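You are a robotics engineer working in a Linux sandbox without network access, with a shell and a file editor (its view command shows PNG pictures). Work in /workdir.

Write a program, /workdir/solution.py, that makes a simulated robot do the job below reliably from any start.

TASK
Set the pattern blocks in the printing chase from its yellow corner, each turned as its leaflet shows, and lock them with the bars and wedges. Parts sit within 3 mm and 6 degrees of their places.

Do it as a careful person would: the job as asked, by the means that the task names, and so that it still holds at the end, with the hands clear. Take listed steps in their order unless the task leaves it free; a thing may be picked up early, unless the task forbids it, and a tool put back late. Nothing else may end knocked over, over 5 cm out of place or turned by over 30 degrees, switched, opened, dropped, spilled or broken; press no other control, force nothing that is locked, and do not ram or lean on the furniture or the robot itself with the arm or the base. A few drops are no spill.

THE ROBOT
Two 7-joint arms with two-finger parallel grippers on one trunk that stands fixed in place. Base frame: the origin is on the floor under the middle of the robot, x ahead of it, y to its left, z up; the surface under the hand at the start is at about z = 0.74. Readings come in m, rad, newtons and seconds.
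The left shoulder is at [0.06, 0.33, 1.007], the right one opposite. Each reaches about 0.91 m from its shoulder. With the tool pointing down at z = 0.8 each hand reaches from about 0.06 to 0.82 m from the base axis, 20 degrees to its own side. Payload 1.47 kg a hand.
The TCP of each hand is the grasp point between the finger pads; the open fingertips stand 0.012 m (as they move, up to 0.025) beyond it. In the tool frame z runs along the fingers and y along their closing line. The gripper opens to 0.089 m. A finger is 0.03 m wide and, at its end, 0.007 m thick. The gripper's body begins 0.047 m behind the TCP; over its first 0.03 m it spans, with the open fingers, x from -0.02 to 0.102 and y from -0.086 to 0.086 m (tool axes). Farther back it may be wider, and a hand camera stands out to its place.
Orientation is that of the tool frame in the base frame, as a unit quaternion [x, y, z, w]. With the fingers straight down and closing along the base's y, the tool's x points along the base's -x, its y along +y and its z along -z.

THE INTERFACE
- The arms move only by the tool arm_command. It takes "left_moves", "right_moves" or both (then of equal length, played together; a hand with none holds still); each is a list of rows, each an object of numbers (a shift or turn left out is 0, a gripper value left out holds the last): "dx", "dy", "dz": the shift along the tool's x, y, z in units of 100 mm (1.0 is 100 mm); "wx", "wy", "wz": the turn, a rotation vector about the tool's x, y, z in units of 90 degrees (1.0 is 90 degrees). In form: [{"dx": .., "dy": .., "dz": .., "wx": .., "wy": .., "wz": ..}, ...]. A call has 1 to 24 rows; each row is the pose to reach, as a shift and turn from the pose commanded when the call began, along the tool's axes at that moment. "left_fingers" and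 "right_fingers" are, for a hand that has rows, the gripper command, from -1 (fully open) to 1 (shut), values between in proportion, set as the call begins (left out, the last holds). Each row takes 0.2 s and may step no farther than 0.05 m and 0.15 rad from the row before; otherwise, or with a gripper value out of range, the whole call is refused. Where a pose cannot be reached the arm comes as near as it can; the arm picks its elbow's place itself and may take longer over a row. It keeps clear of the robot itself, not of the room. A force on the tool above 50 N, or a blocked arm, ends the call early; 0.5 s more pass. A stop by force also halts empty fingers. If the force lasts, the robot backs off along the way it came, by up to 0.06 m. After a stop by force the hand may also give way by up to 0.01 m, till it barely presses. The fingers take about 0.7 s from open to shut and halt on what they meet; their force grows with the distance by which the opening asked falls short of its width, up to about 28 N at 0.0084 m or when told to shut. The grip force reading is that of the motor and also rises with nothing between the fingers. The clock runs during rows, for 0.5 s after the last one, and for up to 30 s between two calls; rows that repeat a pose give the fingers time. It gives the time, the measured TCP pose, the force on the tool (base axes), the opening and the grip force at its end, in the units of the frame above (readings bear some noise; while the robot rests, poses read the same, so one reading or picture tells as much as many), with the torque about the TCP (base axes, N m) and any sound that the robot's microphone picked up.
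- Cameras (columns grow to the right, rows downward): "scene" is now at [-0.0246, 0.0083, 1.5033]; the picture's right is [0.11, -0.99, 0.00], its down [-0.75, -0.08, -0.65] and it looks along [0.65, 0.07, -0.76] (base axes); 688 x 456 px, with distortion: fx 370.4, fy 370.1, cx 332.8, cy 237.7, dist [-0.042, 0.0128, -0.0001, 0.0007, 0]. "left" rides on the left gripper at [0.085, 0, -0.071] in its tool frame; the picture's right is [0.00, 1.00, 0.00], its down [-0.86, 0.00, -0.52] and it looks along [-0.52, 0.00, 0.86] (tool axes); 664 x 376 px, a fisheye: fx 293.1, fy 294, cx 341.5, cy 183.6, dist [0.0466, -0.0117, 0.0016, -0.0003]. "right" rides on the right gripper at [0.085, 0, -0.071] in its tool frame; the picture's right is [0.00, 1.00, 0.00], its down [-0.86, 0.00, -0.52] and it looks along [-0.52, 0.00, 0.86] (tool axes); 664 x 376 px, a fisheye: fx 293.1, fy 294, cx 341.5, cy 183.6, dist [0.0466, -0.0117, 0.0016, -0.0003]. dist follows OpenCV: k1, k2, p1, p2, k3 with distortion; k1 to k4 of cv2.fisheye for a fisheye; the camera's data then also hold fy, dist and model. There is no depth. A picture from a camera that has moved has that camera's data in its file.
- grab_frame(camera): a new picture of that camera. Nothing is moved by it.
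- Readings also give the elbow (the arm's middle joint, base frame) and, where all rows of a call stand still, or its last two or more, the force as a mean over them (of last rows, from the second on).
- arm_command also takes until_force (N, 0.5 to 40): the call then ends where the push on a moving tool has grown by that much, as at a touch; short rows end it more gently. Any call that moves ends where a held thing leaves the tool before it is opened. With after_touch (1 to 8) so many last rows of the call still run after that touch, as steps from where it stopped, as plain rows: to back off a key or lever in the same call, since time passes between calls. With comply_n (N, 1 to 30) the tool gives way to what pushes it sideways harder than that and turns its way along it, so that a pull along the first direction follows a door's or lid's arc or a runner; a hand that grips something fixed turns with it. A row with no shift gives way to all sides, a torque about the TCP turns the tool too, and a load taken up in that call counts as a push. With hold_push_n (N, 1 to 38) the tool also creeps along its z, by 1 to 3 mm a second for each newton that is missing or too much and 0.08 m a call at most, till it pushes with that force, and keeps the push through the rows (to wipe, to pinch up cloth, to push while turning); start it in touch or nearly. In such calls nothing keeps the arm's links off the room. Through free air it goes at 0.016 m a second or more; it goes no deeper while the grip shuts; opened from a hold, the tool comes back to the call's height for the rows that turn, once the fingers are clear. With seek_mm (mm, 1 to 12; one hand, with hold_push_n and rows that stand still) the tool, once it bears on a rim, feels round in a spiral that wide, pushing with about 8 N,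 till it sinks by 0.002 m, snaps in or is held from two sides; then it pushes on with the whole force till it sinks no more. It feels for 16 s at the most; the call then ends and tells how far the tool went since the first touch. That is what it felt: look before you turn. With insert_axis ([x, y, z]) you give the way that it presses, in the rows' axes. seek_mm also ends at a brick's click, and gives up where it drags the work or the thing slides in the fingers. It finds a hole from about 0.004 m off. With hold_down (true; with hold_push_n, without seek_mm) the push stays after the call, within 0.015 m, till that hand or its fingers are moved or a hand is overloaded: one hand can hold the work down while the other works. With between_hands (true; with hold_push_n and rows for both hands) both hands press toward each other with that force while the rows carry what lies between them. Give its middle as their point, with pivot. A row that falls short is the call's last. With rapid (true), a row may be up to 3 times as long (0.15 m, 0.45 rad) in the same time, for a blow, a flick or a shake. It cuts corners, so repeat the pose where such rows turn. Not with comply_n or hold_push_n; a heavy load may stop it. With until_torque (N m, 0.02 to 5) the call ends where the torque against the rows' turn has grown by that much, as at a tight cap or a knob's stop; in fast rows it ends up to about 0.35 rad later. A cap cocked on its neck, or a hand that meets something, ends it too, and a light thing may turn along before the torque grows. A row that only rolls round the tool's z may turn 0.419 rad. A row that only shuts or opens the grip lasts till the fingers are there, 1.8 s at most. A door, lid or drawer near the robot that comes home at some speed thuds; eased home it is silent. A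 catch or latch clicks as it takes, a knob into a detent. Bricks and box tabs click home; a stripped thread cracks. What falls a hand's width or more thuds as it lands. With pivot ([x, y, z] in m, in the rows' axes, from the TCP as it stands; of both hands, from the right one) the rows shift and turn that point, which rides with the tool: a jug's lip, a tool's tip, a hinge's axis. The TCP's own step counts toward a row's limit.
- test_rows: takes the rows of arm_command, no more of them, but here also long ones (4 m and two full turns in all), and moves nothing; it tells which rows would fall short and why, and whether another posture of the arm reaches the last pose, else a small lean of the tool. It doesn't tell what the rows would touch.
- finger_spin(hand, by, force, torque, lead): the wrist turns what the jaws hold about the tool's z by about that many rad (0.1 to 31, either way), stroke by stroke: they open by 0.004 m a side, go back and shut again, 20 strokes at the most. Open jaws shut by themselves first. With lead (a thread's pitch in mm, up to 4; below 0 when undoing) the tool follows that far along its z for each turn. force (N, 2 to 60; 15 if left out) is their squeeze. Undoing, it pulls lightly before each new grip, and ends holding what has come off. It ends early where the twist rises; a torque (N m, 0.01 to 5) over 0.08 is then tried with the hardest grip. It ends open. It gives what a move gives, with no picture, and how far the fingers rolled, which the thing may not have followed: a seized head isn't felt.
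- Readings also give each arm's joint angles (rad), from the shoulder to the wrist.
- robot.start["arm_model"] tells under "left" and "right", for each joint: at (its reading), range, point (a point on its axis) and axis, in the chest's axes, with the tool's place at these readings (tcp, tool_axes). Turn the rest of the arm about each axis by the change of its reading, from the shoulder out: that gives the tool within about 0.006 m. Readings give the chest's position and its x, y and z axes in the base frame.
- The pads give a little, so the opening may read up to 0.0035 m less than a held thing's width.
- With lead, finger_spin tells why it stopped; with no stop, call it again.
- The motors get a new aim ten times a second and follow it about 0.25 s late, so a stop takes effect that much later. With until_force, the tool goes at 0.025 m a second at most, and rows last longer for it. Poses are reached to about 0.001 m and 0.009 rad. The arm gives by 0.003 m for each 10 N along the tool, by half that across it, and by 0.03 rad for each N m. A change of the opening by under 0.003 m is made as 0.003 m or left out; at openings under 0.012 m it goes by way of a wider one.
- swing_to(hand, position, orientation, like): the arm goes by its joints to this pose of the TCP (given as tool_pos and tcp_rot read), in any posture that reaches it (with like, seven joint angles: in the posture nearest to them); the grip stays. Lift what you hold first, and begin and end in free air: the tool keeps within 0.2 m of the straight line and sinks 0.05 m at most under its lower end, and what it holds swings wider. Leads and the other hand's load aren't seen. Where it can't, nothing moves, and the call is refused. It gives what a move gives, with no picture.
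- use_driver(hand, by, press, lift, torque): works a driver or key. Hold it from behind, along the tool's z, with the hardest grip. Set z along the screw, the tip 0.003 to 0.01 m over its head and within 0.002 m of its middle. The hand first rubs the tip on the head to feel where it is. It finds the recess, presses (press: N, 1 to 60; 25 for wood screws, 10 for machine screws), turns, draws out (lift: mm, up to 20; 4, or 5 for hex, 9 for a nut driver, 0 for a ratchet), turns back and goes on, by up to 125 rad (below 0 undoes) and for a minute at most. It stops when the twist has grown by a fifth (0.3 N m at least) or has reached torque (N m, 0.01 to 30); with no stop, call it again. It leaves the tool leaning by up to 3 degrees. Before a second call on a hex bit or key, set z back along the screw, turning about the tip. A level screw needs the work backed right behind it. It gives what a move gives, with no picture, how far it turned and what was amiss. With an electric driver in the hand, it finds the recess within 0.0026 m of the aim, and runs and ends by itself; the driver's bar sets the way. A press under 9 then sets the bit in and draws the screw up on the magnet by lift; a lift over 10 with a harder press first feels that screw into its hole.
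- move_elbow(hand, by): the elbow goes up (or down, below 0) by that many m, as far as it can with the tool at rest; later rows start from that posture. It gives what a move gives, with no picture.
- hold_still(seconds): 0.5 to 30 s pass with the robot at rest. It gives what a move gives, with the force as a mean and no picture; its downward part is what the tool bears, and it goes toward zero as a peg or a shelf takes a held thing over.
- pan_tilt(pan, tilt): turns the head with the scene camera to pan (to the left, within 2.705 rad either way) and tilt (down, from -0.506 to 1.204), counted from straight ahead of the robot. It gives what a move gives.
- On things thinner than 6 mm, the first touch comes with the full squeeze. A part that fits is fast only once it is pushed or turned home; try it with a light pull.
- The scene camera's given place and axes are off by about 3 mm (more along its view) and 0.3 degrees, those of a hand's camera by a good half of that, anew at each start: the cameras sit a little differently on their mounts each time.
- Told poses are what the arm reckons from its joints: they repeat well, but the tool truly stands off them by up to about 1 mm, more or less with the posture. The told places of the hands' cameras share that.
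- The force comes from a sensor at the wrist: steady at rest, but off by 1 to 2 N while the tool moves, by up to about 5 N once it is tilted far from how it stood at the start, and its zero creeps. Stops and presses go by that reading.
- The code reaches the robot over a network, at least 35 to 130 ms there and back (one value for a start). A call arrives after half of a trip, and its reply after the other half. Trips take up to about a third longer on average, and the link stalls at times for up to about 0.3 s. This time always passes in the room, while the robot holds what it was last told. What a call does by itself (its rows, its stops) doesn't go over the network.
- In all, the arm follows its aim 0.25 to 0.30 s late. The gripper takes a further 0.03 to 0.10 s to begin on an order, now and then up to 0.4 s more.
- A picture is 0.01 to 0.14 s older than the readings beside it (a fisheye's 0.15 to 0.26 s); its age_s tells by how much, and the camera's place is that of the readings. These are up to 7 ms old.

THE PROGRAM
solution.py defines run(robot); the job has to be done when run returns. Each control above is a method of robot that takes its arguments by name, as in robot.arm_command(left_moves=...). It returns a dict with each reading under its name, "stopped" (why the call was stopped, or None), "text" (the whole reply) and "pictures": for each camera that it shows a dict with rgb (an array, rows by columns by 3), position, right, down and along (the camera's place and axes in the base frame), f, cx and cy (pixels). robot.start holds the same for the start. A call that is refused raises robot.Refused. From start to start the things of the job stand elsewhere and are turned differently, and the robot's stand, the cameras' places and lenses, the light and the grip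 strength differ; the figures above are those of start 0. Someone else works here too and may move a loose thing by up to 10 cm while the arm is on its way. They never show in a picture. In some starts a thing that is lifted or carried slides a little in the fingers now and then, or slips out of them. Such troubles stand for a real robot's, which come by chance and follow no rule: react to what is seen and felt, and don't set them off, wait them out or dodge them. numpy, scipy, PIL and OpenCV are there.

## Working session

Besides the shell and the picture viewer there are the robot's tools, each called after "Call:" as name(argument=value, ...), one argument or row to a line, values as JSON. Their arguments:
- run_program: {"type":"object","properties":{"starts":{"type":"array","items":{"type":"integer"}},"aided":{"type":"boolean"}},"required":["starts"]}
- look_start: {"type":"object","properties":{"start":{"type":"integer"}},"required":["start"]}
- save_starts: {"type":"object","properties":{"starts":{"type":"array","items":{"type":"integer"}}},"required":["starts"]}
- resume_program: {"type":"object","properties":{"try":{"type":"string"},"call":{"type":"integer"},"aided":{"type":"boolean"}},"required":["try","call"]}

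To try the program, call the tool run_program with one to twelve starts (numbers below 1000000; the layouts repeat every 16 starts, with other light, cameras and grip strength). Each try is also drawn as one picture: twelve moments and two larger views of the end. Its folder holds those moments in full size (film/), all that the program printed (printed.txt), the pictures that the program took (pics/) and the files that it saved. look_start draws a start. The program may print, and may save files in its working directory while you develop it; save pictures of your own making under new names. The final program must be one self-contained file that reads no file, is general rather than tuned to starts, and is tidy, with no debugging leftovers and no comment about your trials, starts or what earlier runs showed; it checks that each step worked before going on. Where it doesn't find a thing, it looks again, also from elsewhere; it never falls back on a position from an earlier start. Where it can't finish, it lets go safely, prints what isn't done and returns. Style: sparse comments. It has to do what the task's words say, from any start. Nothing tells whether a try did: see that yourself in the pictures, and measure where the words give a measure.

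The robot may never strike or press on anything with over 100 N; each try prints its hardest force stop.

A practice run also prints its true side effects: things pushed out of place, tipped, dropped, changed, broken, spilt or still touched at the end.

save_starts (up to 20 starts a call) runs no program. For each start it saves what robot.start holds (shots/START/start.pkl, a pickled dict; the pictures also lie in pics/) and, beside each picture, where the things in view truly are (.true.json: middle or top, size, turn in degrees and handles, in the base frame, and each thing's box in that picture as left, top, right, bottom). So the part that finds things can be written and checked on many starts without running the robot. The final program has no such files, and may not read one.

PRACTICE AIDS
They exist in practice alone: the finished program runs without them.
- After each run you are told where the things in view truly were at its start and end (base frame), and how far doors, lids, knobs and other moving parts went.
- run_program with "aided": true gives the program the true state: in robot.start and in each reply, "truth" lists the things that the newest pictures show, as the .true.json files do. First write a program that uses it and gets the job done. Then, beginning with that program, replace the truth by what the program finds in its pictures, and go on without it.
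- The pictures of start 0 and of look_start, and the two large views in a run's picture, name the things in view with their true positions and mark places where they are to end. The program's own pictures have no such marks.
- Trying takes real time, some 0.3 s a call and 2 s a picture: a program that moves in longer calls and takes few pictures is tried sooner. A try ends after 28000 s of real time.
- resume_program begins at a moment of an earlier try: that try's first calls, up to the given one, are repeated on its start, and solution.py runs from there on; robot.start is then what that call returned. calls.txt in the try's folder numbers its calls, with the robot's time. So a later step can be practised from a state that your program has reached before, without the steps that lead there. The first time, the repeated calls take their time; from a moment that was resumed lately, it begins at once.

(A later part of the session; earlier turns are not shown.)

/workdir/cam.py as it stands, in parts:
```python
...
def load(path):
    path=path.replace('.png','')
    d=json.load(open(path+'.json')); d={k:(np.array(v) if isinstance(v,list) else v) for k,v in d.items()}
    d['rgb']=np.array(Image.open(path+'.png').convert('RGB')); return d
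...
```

View /workdir/v/a.png

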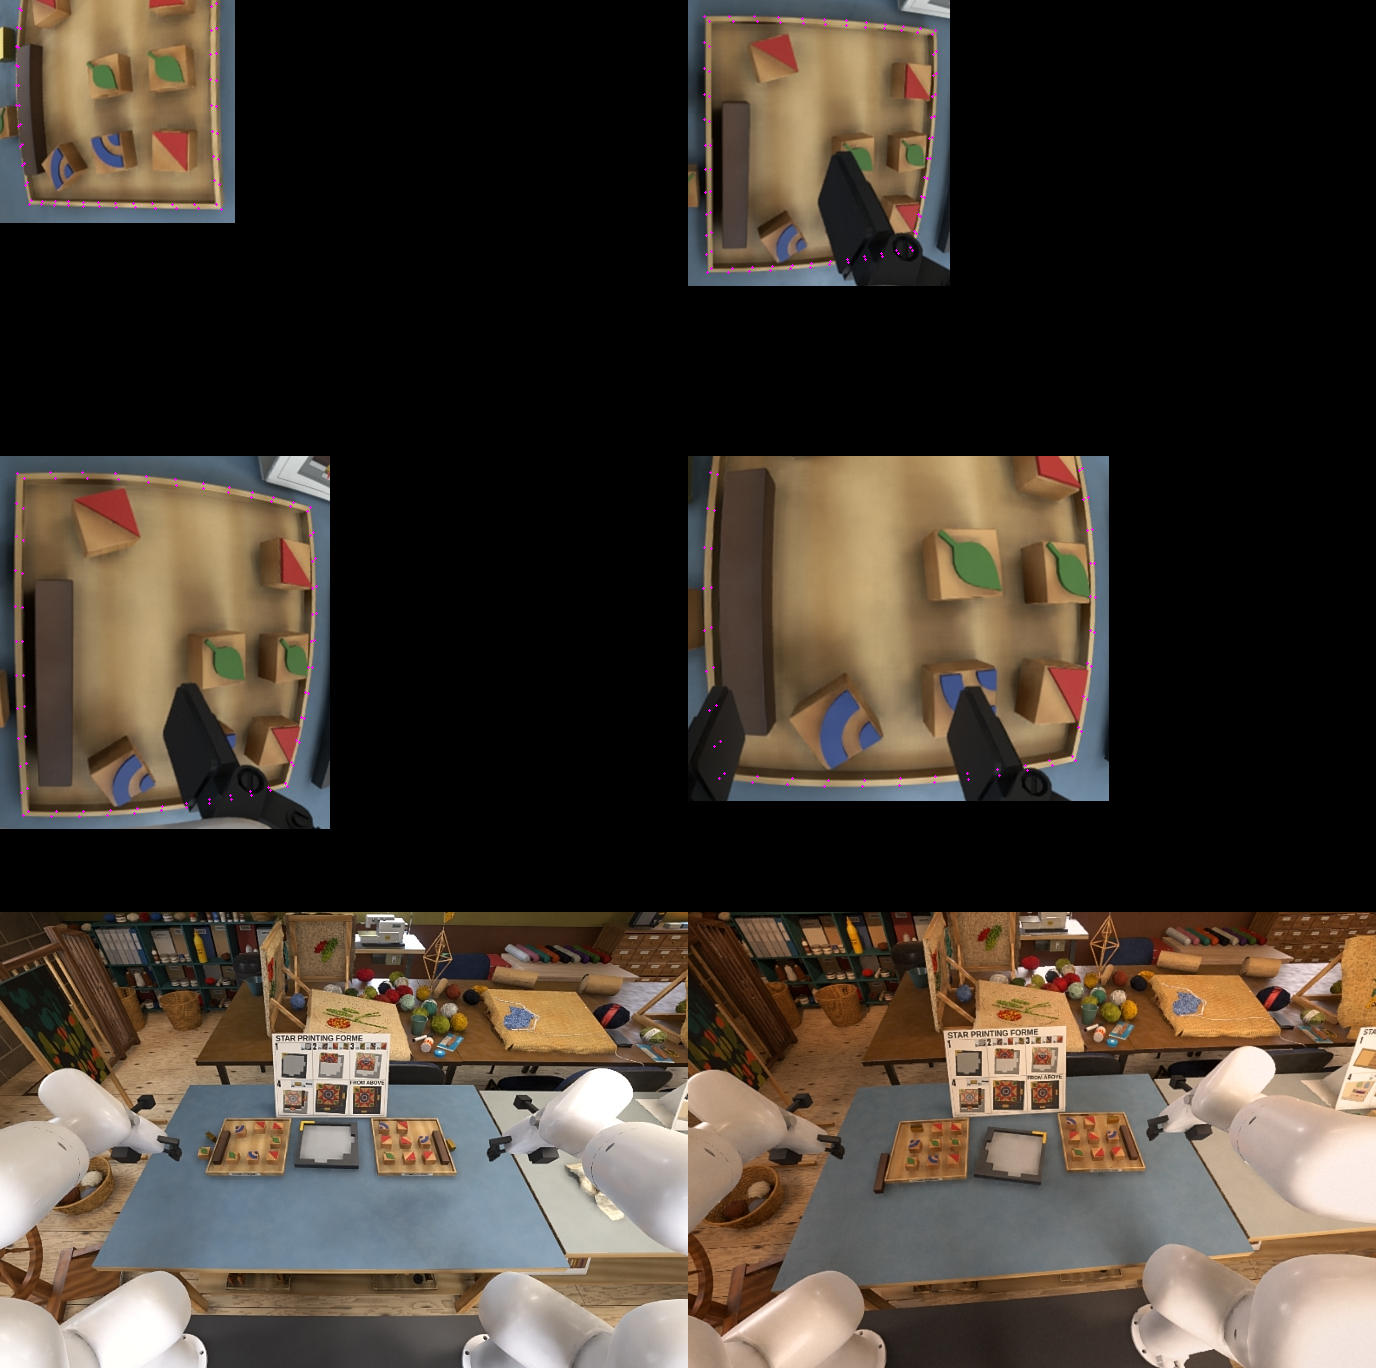

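```bash
cd /workdir && ls && cat src/a_model.py && cat cam.py base.py
```

```text
base.py
cam.py
col.py
ex1.py
ex2.py
ex3.py
ex4.py
kin.py
m3.py
m4.py
metro.py
metro2.py
mont.py
pics
runs
shots
solution.py
src
start0
v
"""Set the star forme: 16 pattern blocks, two bars and two wedges in the printing chase."""
import cv2
import numpy as np
from scipy.spatial.transform import Rotation

MM = 0.001
DEG = np.pi / 180
UP = np.array([0.0, 0.0, 1.0])

TABLE, TRAY_FLOOR, TRAY_RIM, CHASE_FLOOR, CHASE_TOP = 0.740, 0.746, 0.756, 0.748, 0.760
TRAY_HALF, RIM_WIDTH = np.array([0.131, 0.124]), 0.005
LEAFLET_LEAN, LEAFLET_HEIGHT = 0.50, 0.27

# The chase's frame is that of the leaflet's view from above: yellow corner at -x, +y.
OUTER, INNER, SLOT, POCKET, STEP = 104 * MM, 92 * MM, 80 * MM, 94.5 * MM, 53 * MM
POCKET_MID, POCKET_HALF = 19.6 * MM, 20.35 * MM
PITCH = 36.1 * MM

BLOCKS = ("leaf", "point", "ring")
RELIEF = 2 * MM
SIZE = {"bar": np.array([144, 24, 22]) * MM, "wedge": np.array([40, 17, 24]) * MM,
        **{kind: np.array([36, 36, 28]) * MM for kind in BLOCKS}}
COUNT = {"leaf": 4, "point": 8, "ring": 4, "bar": 2, "wedge": 2}

# The leaflet's pattern, with the corner that holds the stem, the red right angle or the ring's centre.
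PATTERN = [
    ["leaf SE", "point SW", "point SE", "leaf SW"],
    ["point NE", "ring SE", "ring SW", "point NW"],
    ["point SE", "ring NE", "ring NW", "point SW"],
    ["leaf NE", "point NW", "point NE", "leaf NW"],
]
CORNER_TURN = {"SW": 0.0, "SE": 90 * DEG, "NE": 180 * DEG, "NW": -90 * DEG}


def wrap(angle, period=2 * np.pi):
    return (angle + period / 2) % period - period / 2


def unit(v):
    return v / np.linalg.norm(v, axis=-1, keepdims=True)


def ramp(x, zero, one):
    return np.clip((x - zero) / (one - zero), 0, 1)


def spin(vector):
    return Rotation.from_rotvec(vector).as_matrix()


class Pose:
    def __init__(self, p=(0, 0, 0), R=None):
        self.p = np.array(p, float)
        self.R = np.eye(3) if R is None else R

    @staticmethod
    def flat(x, y, z, yaw=0.0):
        return Pose((x, y, z), spin(yaw * UP))

    @property
    def yaw(self):
        return np.arctan2(self.R[1, 0], self.R[0, 0])

    @property
    def lean(self):
        return np.arccos(np.clip(self.R[2, 2], -1, 1))

    def __call__(self, points):
        return np.asarray(points) @ self.R.T + self.p

    def __mul__(self, other):
        return Pose(self(other.p), self.R @ other.R)

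    def inverse(self):
        return Pose(-self.R.T @ self.p, self.R.T)

    def shifted(self, shift):
        return Pose(self.p + shift, self.R)

    def turned(self, vector, about=None):
        about, R = self.p if about is None else about, spin(vector)
        return Pose(about + R @ (self.p - about), R @ self.R)


class Box:
    """A part or an obstacle; its pose is that of the middle of its underside."""

    def __init__(self, kind, pose, size=None):
        self.kind, self.pose = kind, pose
        self.size = SIZE[kind] if size is None else np.array(size)

    @property
    def centre(self):
        return self.pose([0, 0, self.size[2] / 2])

    def points(self, n=5):
        t = np.linspace(-0.5, 0.5, n)
        grid = np.stack(np.meshgrid(t, [-0.5, 0.5], [0, 1]), -1).reshape(-1, 3)
        return self.pose(grid * self.size)

    def distance(self, points):
        """Distance of points from the box, negative inside."""
        q = np.abs(self.pose.inverse()(points) - [0, 0, self.size[2] / 2]) - self.size / 2
        return np.linalg.norm(np.maximum(q, 0), axis=-1) + np.minimum(q.max(-1), 0)


def rectangle(a, b):
    return np.array([(-a, -b), (a, -b), (a, b), (-a, b)])


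def motif_outlines(kind):
    """Counter-clockwise outlines of a block's relief, with its marked corner at -x, -y."""
    if kind == "point":
        return [np.array([(-16.8, -16.8), (16.8, -16.8), (-16.8, 16.8)]) * MM]
    if kind == "ring":
        t = np.linspace(0, np.pi / 2, 13)
        arc = np.stack([np.cos(t), np.sin(t)], 1)
        return [(np.vstack([[0, 0], 11 * arc]) - 17) * MM, (np.vstack([31.5 * arc, 20 * arc[::-1]]) - 17) * MM]
    along = [-22.6, -12.6, -8.5, -5, -1.5, 2, 6, 11, 16, 21.3]
    across = [1.5, 1.6, 6.8, 9.9, 11.4, 11.5, 10.1, 7, 3.5, 0.1]
    half = np.stack([along, across], 1)
    return [np.vstack([half * [1, -1], half[::-1]]) @ spin(45 * DEG * UP)[:2, :2].T * MM]


def chase_outlines():
    near, far = POCKET_MID + POCKET_HALF, POCKET_MID - POCKET_HALF
    side = [(SLOT, INNER), (SLOT, near), (POCKET, near), (POCKET, far), (SLOT, far), (SLOT, -STEP)]
    inner = [(-INNER, INNER)] + side + [(STEP, -STEP)] + [(-y, -x) for x, y in side[::-1]]
    return [rectangle(OUTER, OUTER), np.array(inner)]


def tray_outlines():
    return [rectangle(*TRAY_HALF), rectangle(*(TRAY_HALF - RIM_WIDTH))[::-1]]


def walls(kind, pose):
    """The raised rim of a tray or the chase, as boxes."""
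    if kind == "tray":
        (a, b), height = TRAY_HALF, TRAY_RIM - TABLE
        spans = [(-a, a, -b, RIM_WIDTH - b), (-a, a, b - RIM_WIDTH, b),
                 (-a, RIM_WIDTH - a, -b, b), (a - RIM_WIDTH, a, -b, b)]
    else:
        height = CHASE_TOP - TABLE
        spans = [(-OUTER, -INNER, -OUTER, OUTER), (-OUTER, OUTER, INNER, OUTER), (SLOT, OUTER, -OUTER, OUTER),
                 (-OUTER, OUTER, -OUTER, -SLOT), (STEP, OUTER, -OUTER, -STEP)]
    return [Box("wall", pose * Pose(((x0 + x1) / 2, (y0 + y1) / 2, 0)), (x1 - x0, y1 - y0, height))
            for x0, x1, y0, y1 in spans]


def fingertip(opening):
    """How far the fingertips stand beyond the TCP."""
    return np.interp(opening / MM, [0, 13, 22, 36, 45, 53, 67, 89], [25.1, 25.4, 25.3, 24.6, 23.6, 22.4, 19.4, 12.3]) * MM


def finger_points(opening):
    """Points on the lower ends of both fingers (pad and boss), in the tool frame."""
    pad = [(x, z) for x in (-15, 15) for z in (3, 6, 9, 12, 15, 18, 22)] + [(x, 0) for x in range(-12, 13, 4)]
    pad += [(-14.1, 0.9), (14.1, 0.9)]
    boss = [(8 * np.sin(t), 15.5 - 8 * np.cos(t)) for t in np.linspace(-np.pi / 2, np.pi / 2, 7)] + [(-8, 22), (8, 22)]
    half = [(x, y, -z) for x, z in pad for y in (0, 3.5, 7)] + [(x, 12.5, -z) for x, z in boss]
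    half = np.array(half) * MM + [0, opening / 2, fingertip(opening)]
    return np.vstack([half, half * [1, -1, 1]])


def hand_points(opening):
    """Extreme points of the gripper's links, body, camera and wrist, in the tool frame."""
    knuckle = max(0.055, opening / 2 + 0.042)
    half = [(0, knuckle, -0.045), (0, knuckle, -0.075), (0.025, 0.05, -0.047), (-0.025, 0.05, -0.047),
            (0.102, 0.02, -0.055), (0.11, 0.02, -0.085), (-0.06, 0.03, -0.10), (0.05, 0.06, -0.17), (-0.05, 0.06, -0.17)]
    half = np.array(half)
    return np.vstack([half, half * [1, -1, 1], finger_points(opening)[::7]])
import numpy as np, cv2, json
from PIL import Image
def load(path):
    path=path.replace('.png','')
    d=json.load(open(path+'.json')); d={k:(np.array(v) if isinstance(v,list) else v) for k,v in d.items()}
    d['rgb']=np.array(Image.open(path+'.png').convert('RGB')); return d
def project(c,P):
    P=np.asarray(P,float); d=P-c['position']
    x=d@c['right']; y=d@c['down']; z=d@c['along']
    k=c['dist']
    if c['model']=='fisheye':
        r=np.hypot(x,y); th=np.arctan2(r,z); t2=th*th
        s=th*(1+t2*(k[0]+t2*(k[1]+t2*(k[2]+t2*k[3]))))/np.maximum(r,1e-9)
        u,v=x*s,y*s
    else:
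        x=x/z;y=y/z;r2=x*x+y*y; g=1+r2*(k[0]+r2*(k[1]+r2*k[4]))
        u=x*g+2*k[2]*x*y+k[3]*(r2+2*x*x); v=y*g+k[2]*(r2+2*y*y)+2*k[3]*x*y
    return np.stack([c['cx']+c['f']*u,c['cy']+c['fy']*v],-1)
def rays(c,uv):
    uv=np.asarray(uv,float); K=np.array([[c['f'],0,c['cx']],[0,c['fy'],c['cy']],[0,0,1]])
    if c['model']=='fisheye':
        n=cv2.fisheye.undistortPoints(uv.reshape(-1,1,2),K,np.array(c['dist'],float))
    else: n=cv2.undistortPoints(uv.reshape(-1,1,2),K,np.array(c['dist'],float))
    n=n.reshape(uv.shape)
    return n[...,:1]*c['right']+n[...,1:]*c['down']+c['along']
def onz(c,uv,z):
    r=rays(c,uv); return c['position']+r*((z-c['position'][2])/r[...,2:])
def plane(c,o,a,b,ra,rb,res):
    A,B=np.meshgrid(np.arange(ra[0],ra[1],res),np.arange(rb[0],rb[1],res))
    P=np.array(o)+A[...,None]*np.array(a)+B[...,None]*np.array(b)
    uv=project(c,P).astype(np.float32)
    return cv2.remap(c['rgb'],uv[...,0],uv[...,1],cv2.INTER_CUBIC)
def grid(im,ra,rb,res,st=0.01):
    im=im.copy()
    for a in np.arange(np.ceil(ra[0]/st)*st,ra[1],st):
        x=int(round((a-ra[0])/res)); im[::4,min(x,im.shape[1]-1)]=(0,255,255); cv2.putText(im,'%d'%round(a*1000),(x,10),0,0.33,(255,255,0),1)
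    for a in np.arange(np.ceil(rb[0]/st)*st,rb[1],st):
        x=int(round((a-rb[0])/res)); im[min(x,im.shape[0]-1),::4]=(0,255,255); cv2.putText(im,'%d'%round(a*1000),(0,x),0,0.33,(255,255,0),1)
    return im
import numpy as np, cv2, pickle, time
from scipy.spatial.transform import Rotation as Rot
np.set_printoptions(precision=4,suppress=True,linewidth=200)
def tool_rot(yaw=0.0, tilt=0.0):
    D=np.diag([1.,-1,-1])
    return Rot.from_euler('z',yaw).as_matrix()@Rot.from_euler('y',-tilt).as_matrix()@D
LOG=[]
class Arm:
    def __init__(s,robot,side):
        s.r=robot; s.side=side; s.upd(robot.start)
        s.p,s.R=s.mp,s.mR
    def upd(s,o):
        s.o=o
        s.mp=np.array(o[s.side+'_tool_pos']); s.mR=Rot.from_quat(o[s.side+'_tcp_rot']).as_matrix()
    def rep(s,tag=''):
        o=s.o
        extra=[l for l in o['text'].split('\n') if not any(l.startswith(k) for k in ('time','left_','right_','chest','head','left joints','right joints'))]
        print(tag,s.side,'t',o['time'],s.mp,'err',np.round((s.mp-s.p)*1000,1),np.round(np.degrees(Rot.from_matrix(s.mR@s.R.T).as_rotvec()),2),'F',o[s.side+'_ft_force'],'open',o[s.side+'_opening'],o[s.side+'_finger_force'],(o['stopped'] or '')[:70],[e[:150] for e in extra if not e.startswith('stopped')])
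    def swing(s,p,R,like):
        o=s.r.swing_to(hand=s.side,position=list(map(float,p)),orientation=list(map(float,Rot.from_matrix(R).as_quat())),like=like); s.upd(o); s.p,s.R=np.array(p),R; s.rep('swing')
    def move(s,p,R=None,step=0.04,fingers=None,hold=0,**kw):
        p=np.array(p,float); R=s.R if R is None else R
        d=s.R.T@(p-s.p); w=Rot.from_matrix(s.R.T@R).as_rotvec()
        n=int(max(1,np.ceil(np.linalg.norm(d)/step),np.ceil(np.linalg.norm(w)/0.14)))
        if n+hold>24:
            s.move((p+s.p)/2,s.R@Rot.from_rotvec(w/2).as_matrix(),step,fingers,**kw)
            return s.move(p,R,step,fingers,hold,**kw)
        rows=[dict(zip(['dx','dy','dz','wx','wy','wz'],map(float,np.r_[d*10*k/n,w/(np.pi/2)*k/n]))) for k in range(1,n+1)]
        rows+=rows[-1:]*hold
        a={s.side+'_moves':rows}
        if fingers is not None: a[s.side+'_fingers']=fingers
        o=s.r.arm_command(**a,**kw); s.upd(o)
        s.p,s.R=p,R
        s.rep()
        if o['stopped'] or 'out of reach' in o['text']: s.p,s.R=s.mp,s.mR
        return o
    def shot(s,tag=''):
        o=s.r.grab_frame(camera=s.side); print('  shot',tag)
        return o['pictures'][s.side]
```

```bash
cd /workdir && cat metro.py metro2.py kin.py col.py mont.py; ls runs runs/006_start1/pics shots/0 shots/0/pics
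```

```text
from cam import *
from scipy.optimize import least_squares
from scipy.spatial.transform import Rotation as Rot
from scipy.ndimage import map_coordinates
def mount(c,m):
    c=dict(c); R=np.stack([c['right'],c['down'],c['along']],1)
    c['position']=c['position']+R@m[:3]; R=R@Rot.from_rotvec(m[3:6]).as_matrix()
    c['right'],c['down'],c['along']=R.T; return c
def finger_mask(c):
    m=np.zeros(c['rgb'].shape[:2],np.uint8)
    cv2.fillPoly(m,[np.array([[203,224],[230,224],[248,280],[225,345],[225,376],[80,376],[85,345],[160,295]]),np.array([[452,224],[482,224],[525,295],[600,345],[600,376],[460,376],[460,345],[436,280]]),np.array([[0,358],[664,358],[664,376],[0,376]])],1)
    yy,xx=np.mgrid[:376,:664]; m[np.hypot(xx-c['cx'],yy-c['cy'])>310]=1
    return m
def sample(segs,n):
    t=(np.arange(n)+.5)/n*0.8+0.1
    segs=np.array(segs); P=segs[:,None,0]+(segs[:,None,1]-segs[:,None,0])*t[None,:,None]
    D=np.repeat((segs[:,1]-segs[:,0])[:,None],n,1); return P.reshape(-1,3),D.reshape(-1,3)
def find(c,P,D,w,mask,thr=4):
    uv=project(c,P); t=project(c,P+D/np.linalg.norm(D,axis=1)[:,None]*1e-4)-uv; t/=np.linalg.norm(t,axis=1)[:,None]
    n=np.stack([-t[:,1],t[:,0]],1); s=np.arange(-w-1,w+1.01,0.5)
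    img=c['rgb'].astype(float)
    prof=0
    for o in (-2,-1,0,1,2):
        q=uv[:,None]+s[None,:,None]*n[:,None]+o*t[:,None]
        prof=prof+np.stack([map_coordinates(img[...,k],[q[...,1],q[...,0]],order=3,mode='nearest') for k in range(3)],-1)/5
    g=np.linalg.norm(prof[:,2:]-prof[:,:-2],axis=2); ss=s[1:-1]
    k=g[:,1:-1].argmax(1)+1; i=np.arange(len(k)); a,b,cc=g[i,k-1],g[i,k],g[i,k+1]
    off=ss[k]+0.5*np.clip(0.5*(a-cc)/(a-2*b+cc-1e-9),-1,1)
    ok=(b>thr)&(b>=a)&(b>=cc)&(uv[:,0]>3)&(uv[:,0]<660)&(uv[:,1]>3)&(uv[:,1]<372)
    ok&=mask[np.clip(uv[:,1].astype(int),0,375),np.clip(uv[:,0].astype(int),0,663)]==0
    return uv+off[:,None]*n,n,ok
def place(P,x,y,a):
    R=Rot.from_euler('z',a).as_matrix(); return np.asarray(P)@R.T+[x,y,0]
def fit(cs,model,par,free,m,freem,ws=(4,3,2,1.5),n=8,thr=4,pick=None):
    for w in ws:
        obs=[]
        for c in cs:
            cc=mount(c,m); segs=model(par,cc); P,D=sample([s for s,v in segs],n); vis=np.repeat([v for s,v in segs],n)
            q,nn,ok=find(cc,P,D,w,finger_mask(c),thr); obs.append((q,nn,ok&vis))
        def res(x):
            p=dict(par); p.update(zip(free,x)); mm=m.copy()
            if freem: mm=x[len(free):]
            r=[]
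            for c,(q,nn,ok) in zip(cs,obs):
                cc=mount(c,mm); P,D=sample([s for s,v in model(p,cc)],n); r.append(((project(cc,P)-q)*nn).sum(1)[ok])
            return np.concatenate(r)
        x0=np.r_[[par[k] for k in free],m if freem else []]
        o=least_squares(res,x0,loss='soft_l1',f_scale=0.3,x_scale=1e-3)
        par=dict(par); par.update(zip(free,o.x))
        if freem: m=o.x[len(free):]
        print(w,len(o.fun),np.median(np.abs(o.fun)).round(3),{k:round(float(par[k])*1000,2) for k in free},np.round(m*1000,2))
    return par,m
def draw(c,m,model,par,sc=4,pad=15):
    cc=mount(c,m); segs=model(par,cc); im=cv2.resize(c['rgb'],None,fx=sc,fy=sc,interpolation=cv2.INTER_CUBIC)
    allp=[]
    for s,v in segs:
        s=np.array(s); uv=project(cc,s[0]+(s[1]-s[0])*np.linspace(0,1,12)[:,None]); allp.append(uv)
        if v:
            for q in (uv+.5)*sc-.5: cv2.circle(im,(int(round(q[0])),int(round(q[1]))),1,(255,0,255),-1)
    a=np.concatenate(allp); lo=np.maximum((a.min(0)-pad)*sc,0).astype(int); hi=((a.max(0)+pad)*sc).astype(int)
    return im[lo[1]:hi[1],lo[0]:hi[0]]
def chase(p,c):
    o,w,a,b,p1,p2,k=[p[n] for n in 'o w a b p1 p2 k'.split()]
    outer=[(-o,o),(-o,-o),(o,-o),(o,o)]
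    inner=[(-w,w),(a,w),(a,p1),(b,p1),(b,p2),(a,p2),(a,-k),(k,-k),(k,-a),(-p2,-a),(-p2,-b),(-p1,-b),(-p1,-a),(-w,-a)]
    segs=[]
    for poly,zb in ((outer,0.74),(inner,p['zf'])):
        for i in range(len(poly)):
            A=place([list(poly[i])+[p['zt']],list(poly[(i+1)%len(poly)])+[p['zt']]],p['x'],p['y'],p['yaw'])
            d=A[1]-A[0]; nrm=np.array([d[1],-d[0],0]); nrm/=np.linalg.norm(nrm)
            f=nrm@(c['position']-A[0])
            segs.append((A,f<0 or f>0.04))
            B=A.copy(); B[:,2]=zb
            segs.append((B,f>0.04 and poly is inner and np.linalg.norm(d)>0.1))
    return segs
if __name__=='__main__':
    cs=[load(f'runs/004_start0/pics/{n}_left') for n in '005 007 010 012 015 017 020 022 024 026 029'.split()]
    par=dict(x=.614,y=.005,yaw=np.radians(-179),o=.104,w=.092,a=.081,b=.096,p1=.04,p2=0,k=.053,zt=.76,zf=.744)
    par,m=fit(cs,chase,par,['x','y','yaw'],np.zeros(6),True,ws=(6,4))
    par,m=fit(cs,chase,par,list(par),m,True,ws=(3,2,1.5,1.5))
    import pickle; pickle.dump((par,m),open('v/chase.pkl','wb'))
    Image.fromarray(draw(cs[7],m,chase,par,3)).save('v/a.png')
from metro import *
import pickle
_,m=pickle.load(open('v/chase.pkl','rb'))
L=lambda s:[load(f'runs/004_start0/pics/{n}_left') for n in s.split()]
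def box(p,c):
    l,w,z1,z0=p['l']/2,p['w']/2,p['z1'],p['z0']; wb=p.get('wb',p['w'])/2; lb=p.get('lb',p['l'])/2
    sg=[(-1,-1),(1,-1),(1,1),(-1,1)]
    T=place([(a*l,b*w,z1) for a,b in sg],p['x'],p['y'],p['yaw']); B=place([(a*lb,b*wb,z0) for a,b in sg],p['x'],p['y'],p['yaw'])
    f=[]
    for i in range(4):
        n=np.cross(B[(i+1)%4]-B[i],T[i]-B[i]); n/=np.linalg.norm(n); f.append(n@(c['position']-T[i]))
    segs=[]
    for i in range(4):
        j=(i+1)%4
        segs.append(([T[i],T[j]],f[i]<0 or f[i]>0.02)); segs.append(([B[i],B[j]],f[i]>0.02 and p.get('bot',1)>0)); segs.append(([T[j],B[j]],f[i]*f[j]<0 and max(f[i],f[j])>0.02))
    return segs
def tile(ims,path,nc=4):
    h=max(i.shape[0] for i in ims); w=max(i.shape[1] for i in ims)
    W=np.zeros((h*((len(ims)+nc-1)//nc),w*nc,3),np.uint8)
    for k,i in enumerate(ims): W[(k//nc)*h:(k//nc)*h+i.shape[0],(k%nc)*w:(k%nc)*w+i.shape[1]]=i
    Image.fromarray(W).save(path)
if __name__=='__main__':
    cs=L('031 033 036 038 040 043 045 047 050 052')
    c=mount(cs[1],m); P=onz(c,np.array([[410,226],[455,220],[466,326],[422,330]])/1.3,0.765); print(P)
    d=P[0]+P[1]-P[2]-P[3]
    par=dict(x=P[:,0].mean(),y=P[:,1].mean(),yaw=np.arctan2(d[1],d[0]),l=.039,w=.016,z1=.765,z0=.74,wb=.014,lb=.039,bot=0)
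    par,_=fit(cs,box,par,['x','y','yaw','l','w','z1'],m,False,ws=(6,4,3,2,1.5))
    par['bot']=1
    par,_=fit(cs,box,par,['x','y','yaw','l','w','z1','wb','lb'],m,False,ws=(3,2,1.5))
    tile([draw(c,m,box,par,5,8) for c in cs[1:]],'v/a.png',3)
    c=mount(cs[9],m); P=onz(c,np.array([[288,995-976],[345,993-976],[343,1338-976],[283,1335-976]])/1.3,0.77); print(P)
    d=P[0]+P[1]-P[2]-P[3]
    par=dict(x=P[:,0].mean(),y=P[:,1].mean(),yaw=np.arctan2(d[1],d[0]),l=.144,w=.026,z1=.77,z0=.746,bot=0)
    par,_=fit(cs,box,par,['x','y','yaw','l','w','z1'],m,False,ws=(6,4,3,2,1.5))
    par=dict(x=.622,y=.438,yaw=np.radians(93),l=.036,w=.036,z1=.766,z0=.74,bot=1)
    par,_=fit(cs,box,par,['x','y','yaw','l','w','z1','z0'],m,False,ws=(4,3,2,1.5))
import numpy as np, pickle
from scipy.spatial.transform import Rotation as Rot
def tool_rot(yaw=0.0, tilt=0.0):
    # yaw 0: camera on far side; tilt>0 fingers point outward
    D=np.diag([1.,-1,-1])
    return Rot.from_euler('z',yaw).as_matrix()@Rot.from_euler('y',-tilt).as_matrix()@D
class Kin:
    def __init__(s,m,chest):
        s.q0=np.array(m['at']); s.pt=np.array(m['point'])+chest; s.ax=np.array(m['axis']); s.ax/=np.linalg.norm(s.ax,axis=1)[:,None]
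        s.tcp=np.array(m['tcp'])+chest; s.R0=np.array(m['tool_axes']).T; s.rng=np.array(m['range'])
    def fk(s,q):
        R=np.eye(3); t=np.zeros(3); pts=[];axs=[]
        for i in range(7):
            pts.append(R@s.pt[i]+t); axs.append(R@s.ax[i])
            Q=Rot.from_rotvec(s.ax[i]*(q[i]-s.q0[i])).as_matrix()
            t=R@(s.pt[i]-Q@s.pt[i])+t; R=R@Q
        return R@s.tcp+t,R@s.R0,np.array(pts),np.array(axs)
    def ik(s,p,R,q,n=100):
        q=np.array(q,float)
        for _ in range(n):
            pp,RR,pts,axs=s.fk(q)
            e=np.r_[p-pp,0.3*Rot.from_matrix(R@RR.T).as_rotvec()]
            if np.linalg.norm(e)<1e-4: break
            J=np.vstack([np.cross(axs,pp-pts).T,0.3*axs.T])
            dq=J.T@np.linalg.solve(J@J.T+1e-4*np.eye(6),e)
            q=np.clip(q+dq*min(1,0.3/np.abs(dq).max()),s.rng[:,0],s.rng[:,1])
        return q,np.linalg.norm(e)
if __name__=='__main__':
    np.set_printoptions(precision=3,suppress=True)
    for i in range(16):
        d=pickle.load(open(f'shots/{i}/start.pkl','rb')); print(i,d['left_joint angles'],d['right_joint angles'])
    d=pickle.load(open('shots/0/start.pkl','rb'))
    for side,sg in (('left',1),('right',-1)):
        K=Kin(d['arm_model'][side],np.array(d['chest position']))
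        print(K.fk(np.zeros(7)))
        for p,t in [([0.45,0.35,1.0],0.0),([0.45,0.35,1.0],0.5),([0.45,0.0,0.8],0.5),([0.45,0.0,0.8],0),([0.6,0.0,0.8],0.5),([0.78,0.0,0.8],0.5),([0.78,-0.05,0.8],0.5),([0.72,-0.2,0.8],0.5),([0.78,0.4,0.8],0.5)]:
            p=np.array(p)*[1,sg,1]
            q,e=K.ik(p,tool_rot(0,t),[0,0.3,0,1.5,0,1.3,0]); print(side,p,t,q,round(e,4),K.fk(q)[2][3])
from cam import *
import glob
np.set_printoptions(precision=2,suppress=True,linewidth=200)
def truth(i):
    seen={}
    for c in ['scene','left','right']:
        for t in json.load(open(f'/workdir/shots/{i%16}/pics/000_{c}.true.json'))['things']:
            seen[(t['name'],tuple(t['centre']))]=t
    return list(seen.values())
if __name__=='__main__':
  for i in range(1,9):
    T=truth(i)
    for side in ('left','right'):
        f=sorted(glob.glob(f'runs/006_start{i}/pics/*_{side}.png'))
        out=[]
        for ff in f[2:3]:
            c=load(ff); im=cv2.blur(c['rgb'].astype(np.float32),(3,3))+1
            def col(P):
                uv=project(c,P).round().astype(int); uv=uv[(uv[:,0]>60)&(uv[:,0]<600)&(uv[:,1]>0)&(uv[:,1]<370)]
                v=np.median(im[uv[:,1],uv[:,0]],0); return np.array([np.log(v[0]/v[1]),np.log(v[2]/v[1]),np.log(v[1])])
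            ch=[t for t in T if 'chase' in t['name']][0]['centre']
            fl=col([[ch[0]+a,ch[1]+b,0.748] for a in(-.02,0,.02) for b in (-.02,0,.02)])
            tb=col([[0.46+a,0.04+b,0.74] for a in(-.02,0,.02) for b in (-.02,0,.02)])
            def mot(n,o):
                return col([[t['centre'][0]+o[0]*np.cos(np.radians(t['yaw']))-o[1]*np.sin(np.radians(t['yaw'])),t['centre'][1]+o[0]*np.sin(np.radians(t['yaw']))+o[1]*np.cos(np.radians(t['yaw'])),t['foot_top_z'][1]] for t in T if n in t['name']])
            print(i,side[0],'floor',fl,'table',tb-fl,'leaf',mot('leaf',(0,0))-fl,'ring',mot('ring',(0,0))-fl,'p1',mot('point',(-.008,-.008))-fl,'p2',mot('point',(.008,.008))-fl)
import sys
from PIL import Image
out=sys.argv[1]; sc=float(sys.argv[2]); nc=int(sys.argv[3]); fs=sys.argv[4:]
ims=[Image.open(f).convert('RGB') for f in fs]
ims=[i.resize((int(i.width*sc),int(i.height*sc)),Image.LANCZOS) for i in ims]
w=max(i.width for i in ims); h=max(i.height for i in ims)
W=Image.new('RGB',(w*nc,h*((len(ims)+nc-1)//nc)))
for k,i in enumerate(ims): W.paste(i,((k%nc)*w,(k//nc)*h))
W.save(out)
runs:
002_start3
003_start0
004_start0
005_start0
006_start1
006_start2
006_start3
006_start4
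006_start5
006_start6
006_start7
006_start8

runs/006_start1/pics:
000_left.json
000_left.png
000_right.json
000_right.png
000_scene.json
000_scene.png
004_scene.json
004_scene.png
006_left.json
006_left.png
008_left.json
008_left.png
011_left.json
011_left.png
013_left.json
013_left.png
015_left.json
015_left.png
019_right.json
019_right.png
021_right.json
021_right.png
024_right.json
024_right.png
026_right.json
026_right.png
028_right.json
028_right.png

shots/0:
pics
start.pkl

shots/0/pics:
000_left.json
000_left.png
000_left.true.json
000_right.json
000_right.png
000_right.true.json
000_scene.json
000_scene.png
000_scene.true.json
```

```bash
cd /workdir && python3 mont.py v/m.png 1.4 2 runs/006_start1/pics/004_scene.png runs/006_start1/pics/006_left.png runs/006_start1/pics/008_left.png runs/006_start1/pics/011_left.png runs/006_start1/pics/013_left.png runs/006_start1/pics/019_right.png; cat ex4.py; python3 -c "
import json;d=json.load(open('shots/1/pics/000_scene.true.json'));print(d['things'][:2])"
```

```text
def run(robot):
    import builtins
    t0=time.time()
    Arm.rep=lambda s,tag='':None
    L=Arm(robot,'left'); Rr=Arm(robot,'right')
    Rr.swing([0.45,-0.42,0.98],tool_rot(0,0.35),[0,0.1,0,1.8,0,1.0,0])
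    L.swing([0.45,0.42,0.98],tool_rot(0,0.35),[0,0.1,0,1.8,0,1.0,0])
    robot.grab_frame(camera='scene')
    for A,s in ((L,1),(Rr,-1)):
        for p,yaw,t in [([0.63,0.32*s+0.02,0.96],0,0.5),([0.63,0.04,0.93],0,0.5),([0.62,0.04,0.83],0,0.35),([0.70,0.27*s+0.02,0.84],0,0.35),([0.62,0.36*s+0.03,0.84],0.0,0.35)]:
            A.move(p,tool_rot(yaw,t),step=0.05,hold=1); A.shot()
        A.move([0.5,0.42*s,0.92])
    print(A.o['time'],time.time()-t0)
[{'name': 'printing chase', 'centre': [0.604, 0.065, 0.75], 'size': [0.208, 0.208, 0.02], 'yaw': 166.0, 'tilt': 0, 'foot_top_z': [0.74, 0.76], 'box': [299, 239, 391, 315]}, {'name': 'leaf block', 'centre': [0.652, 0.25, 0.76], 'size': [0.036, 0.036, 0.028], 'yaw': -176.0, 'tilt': 0, 'foot_top_z': [0.746, 0.774], 'box': [281, 247, 295, 261]}]
```

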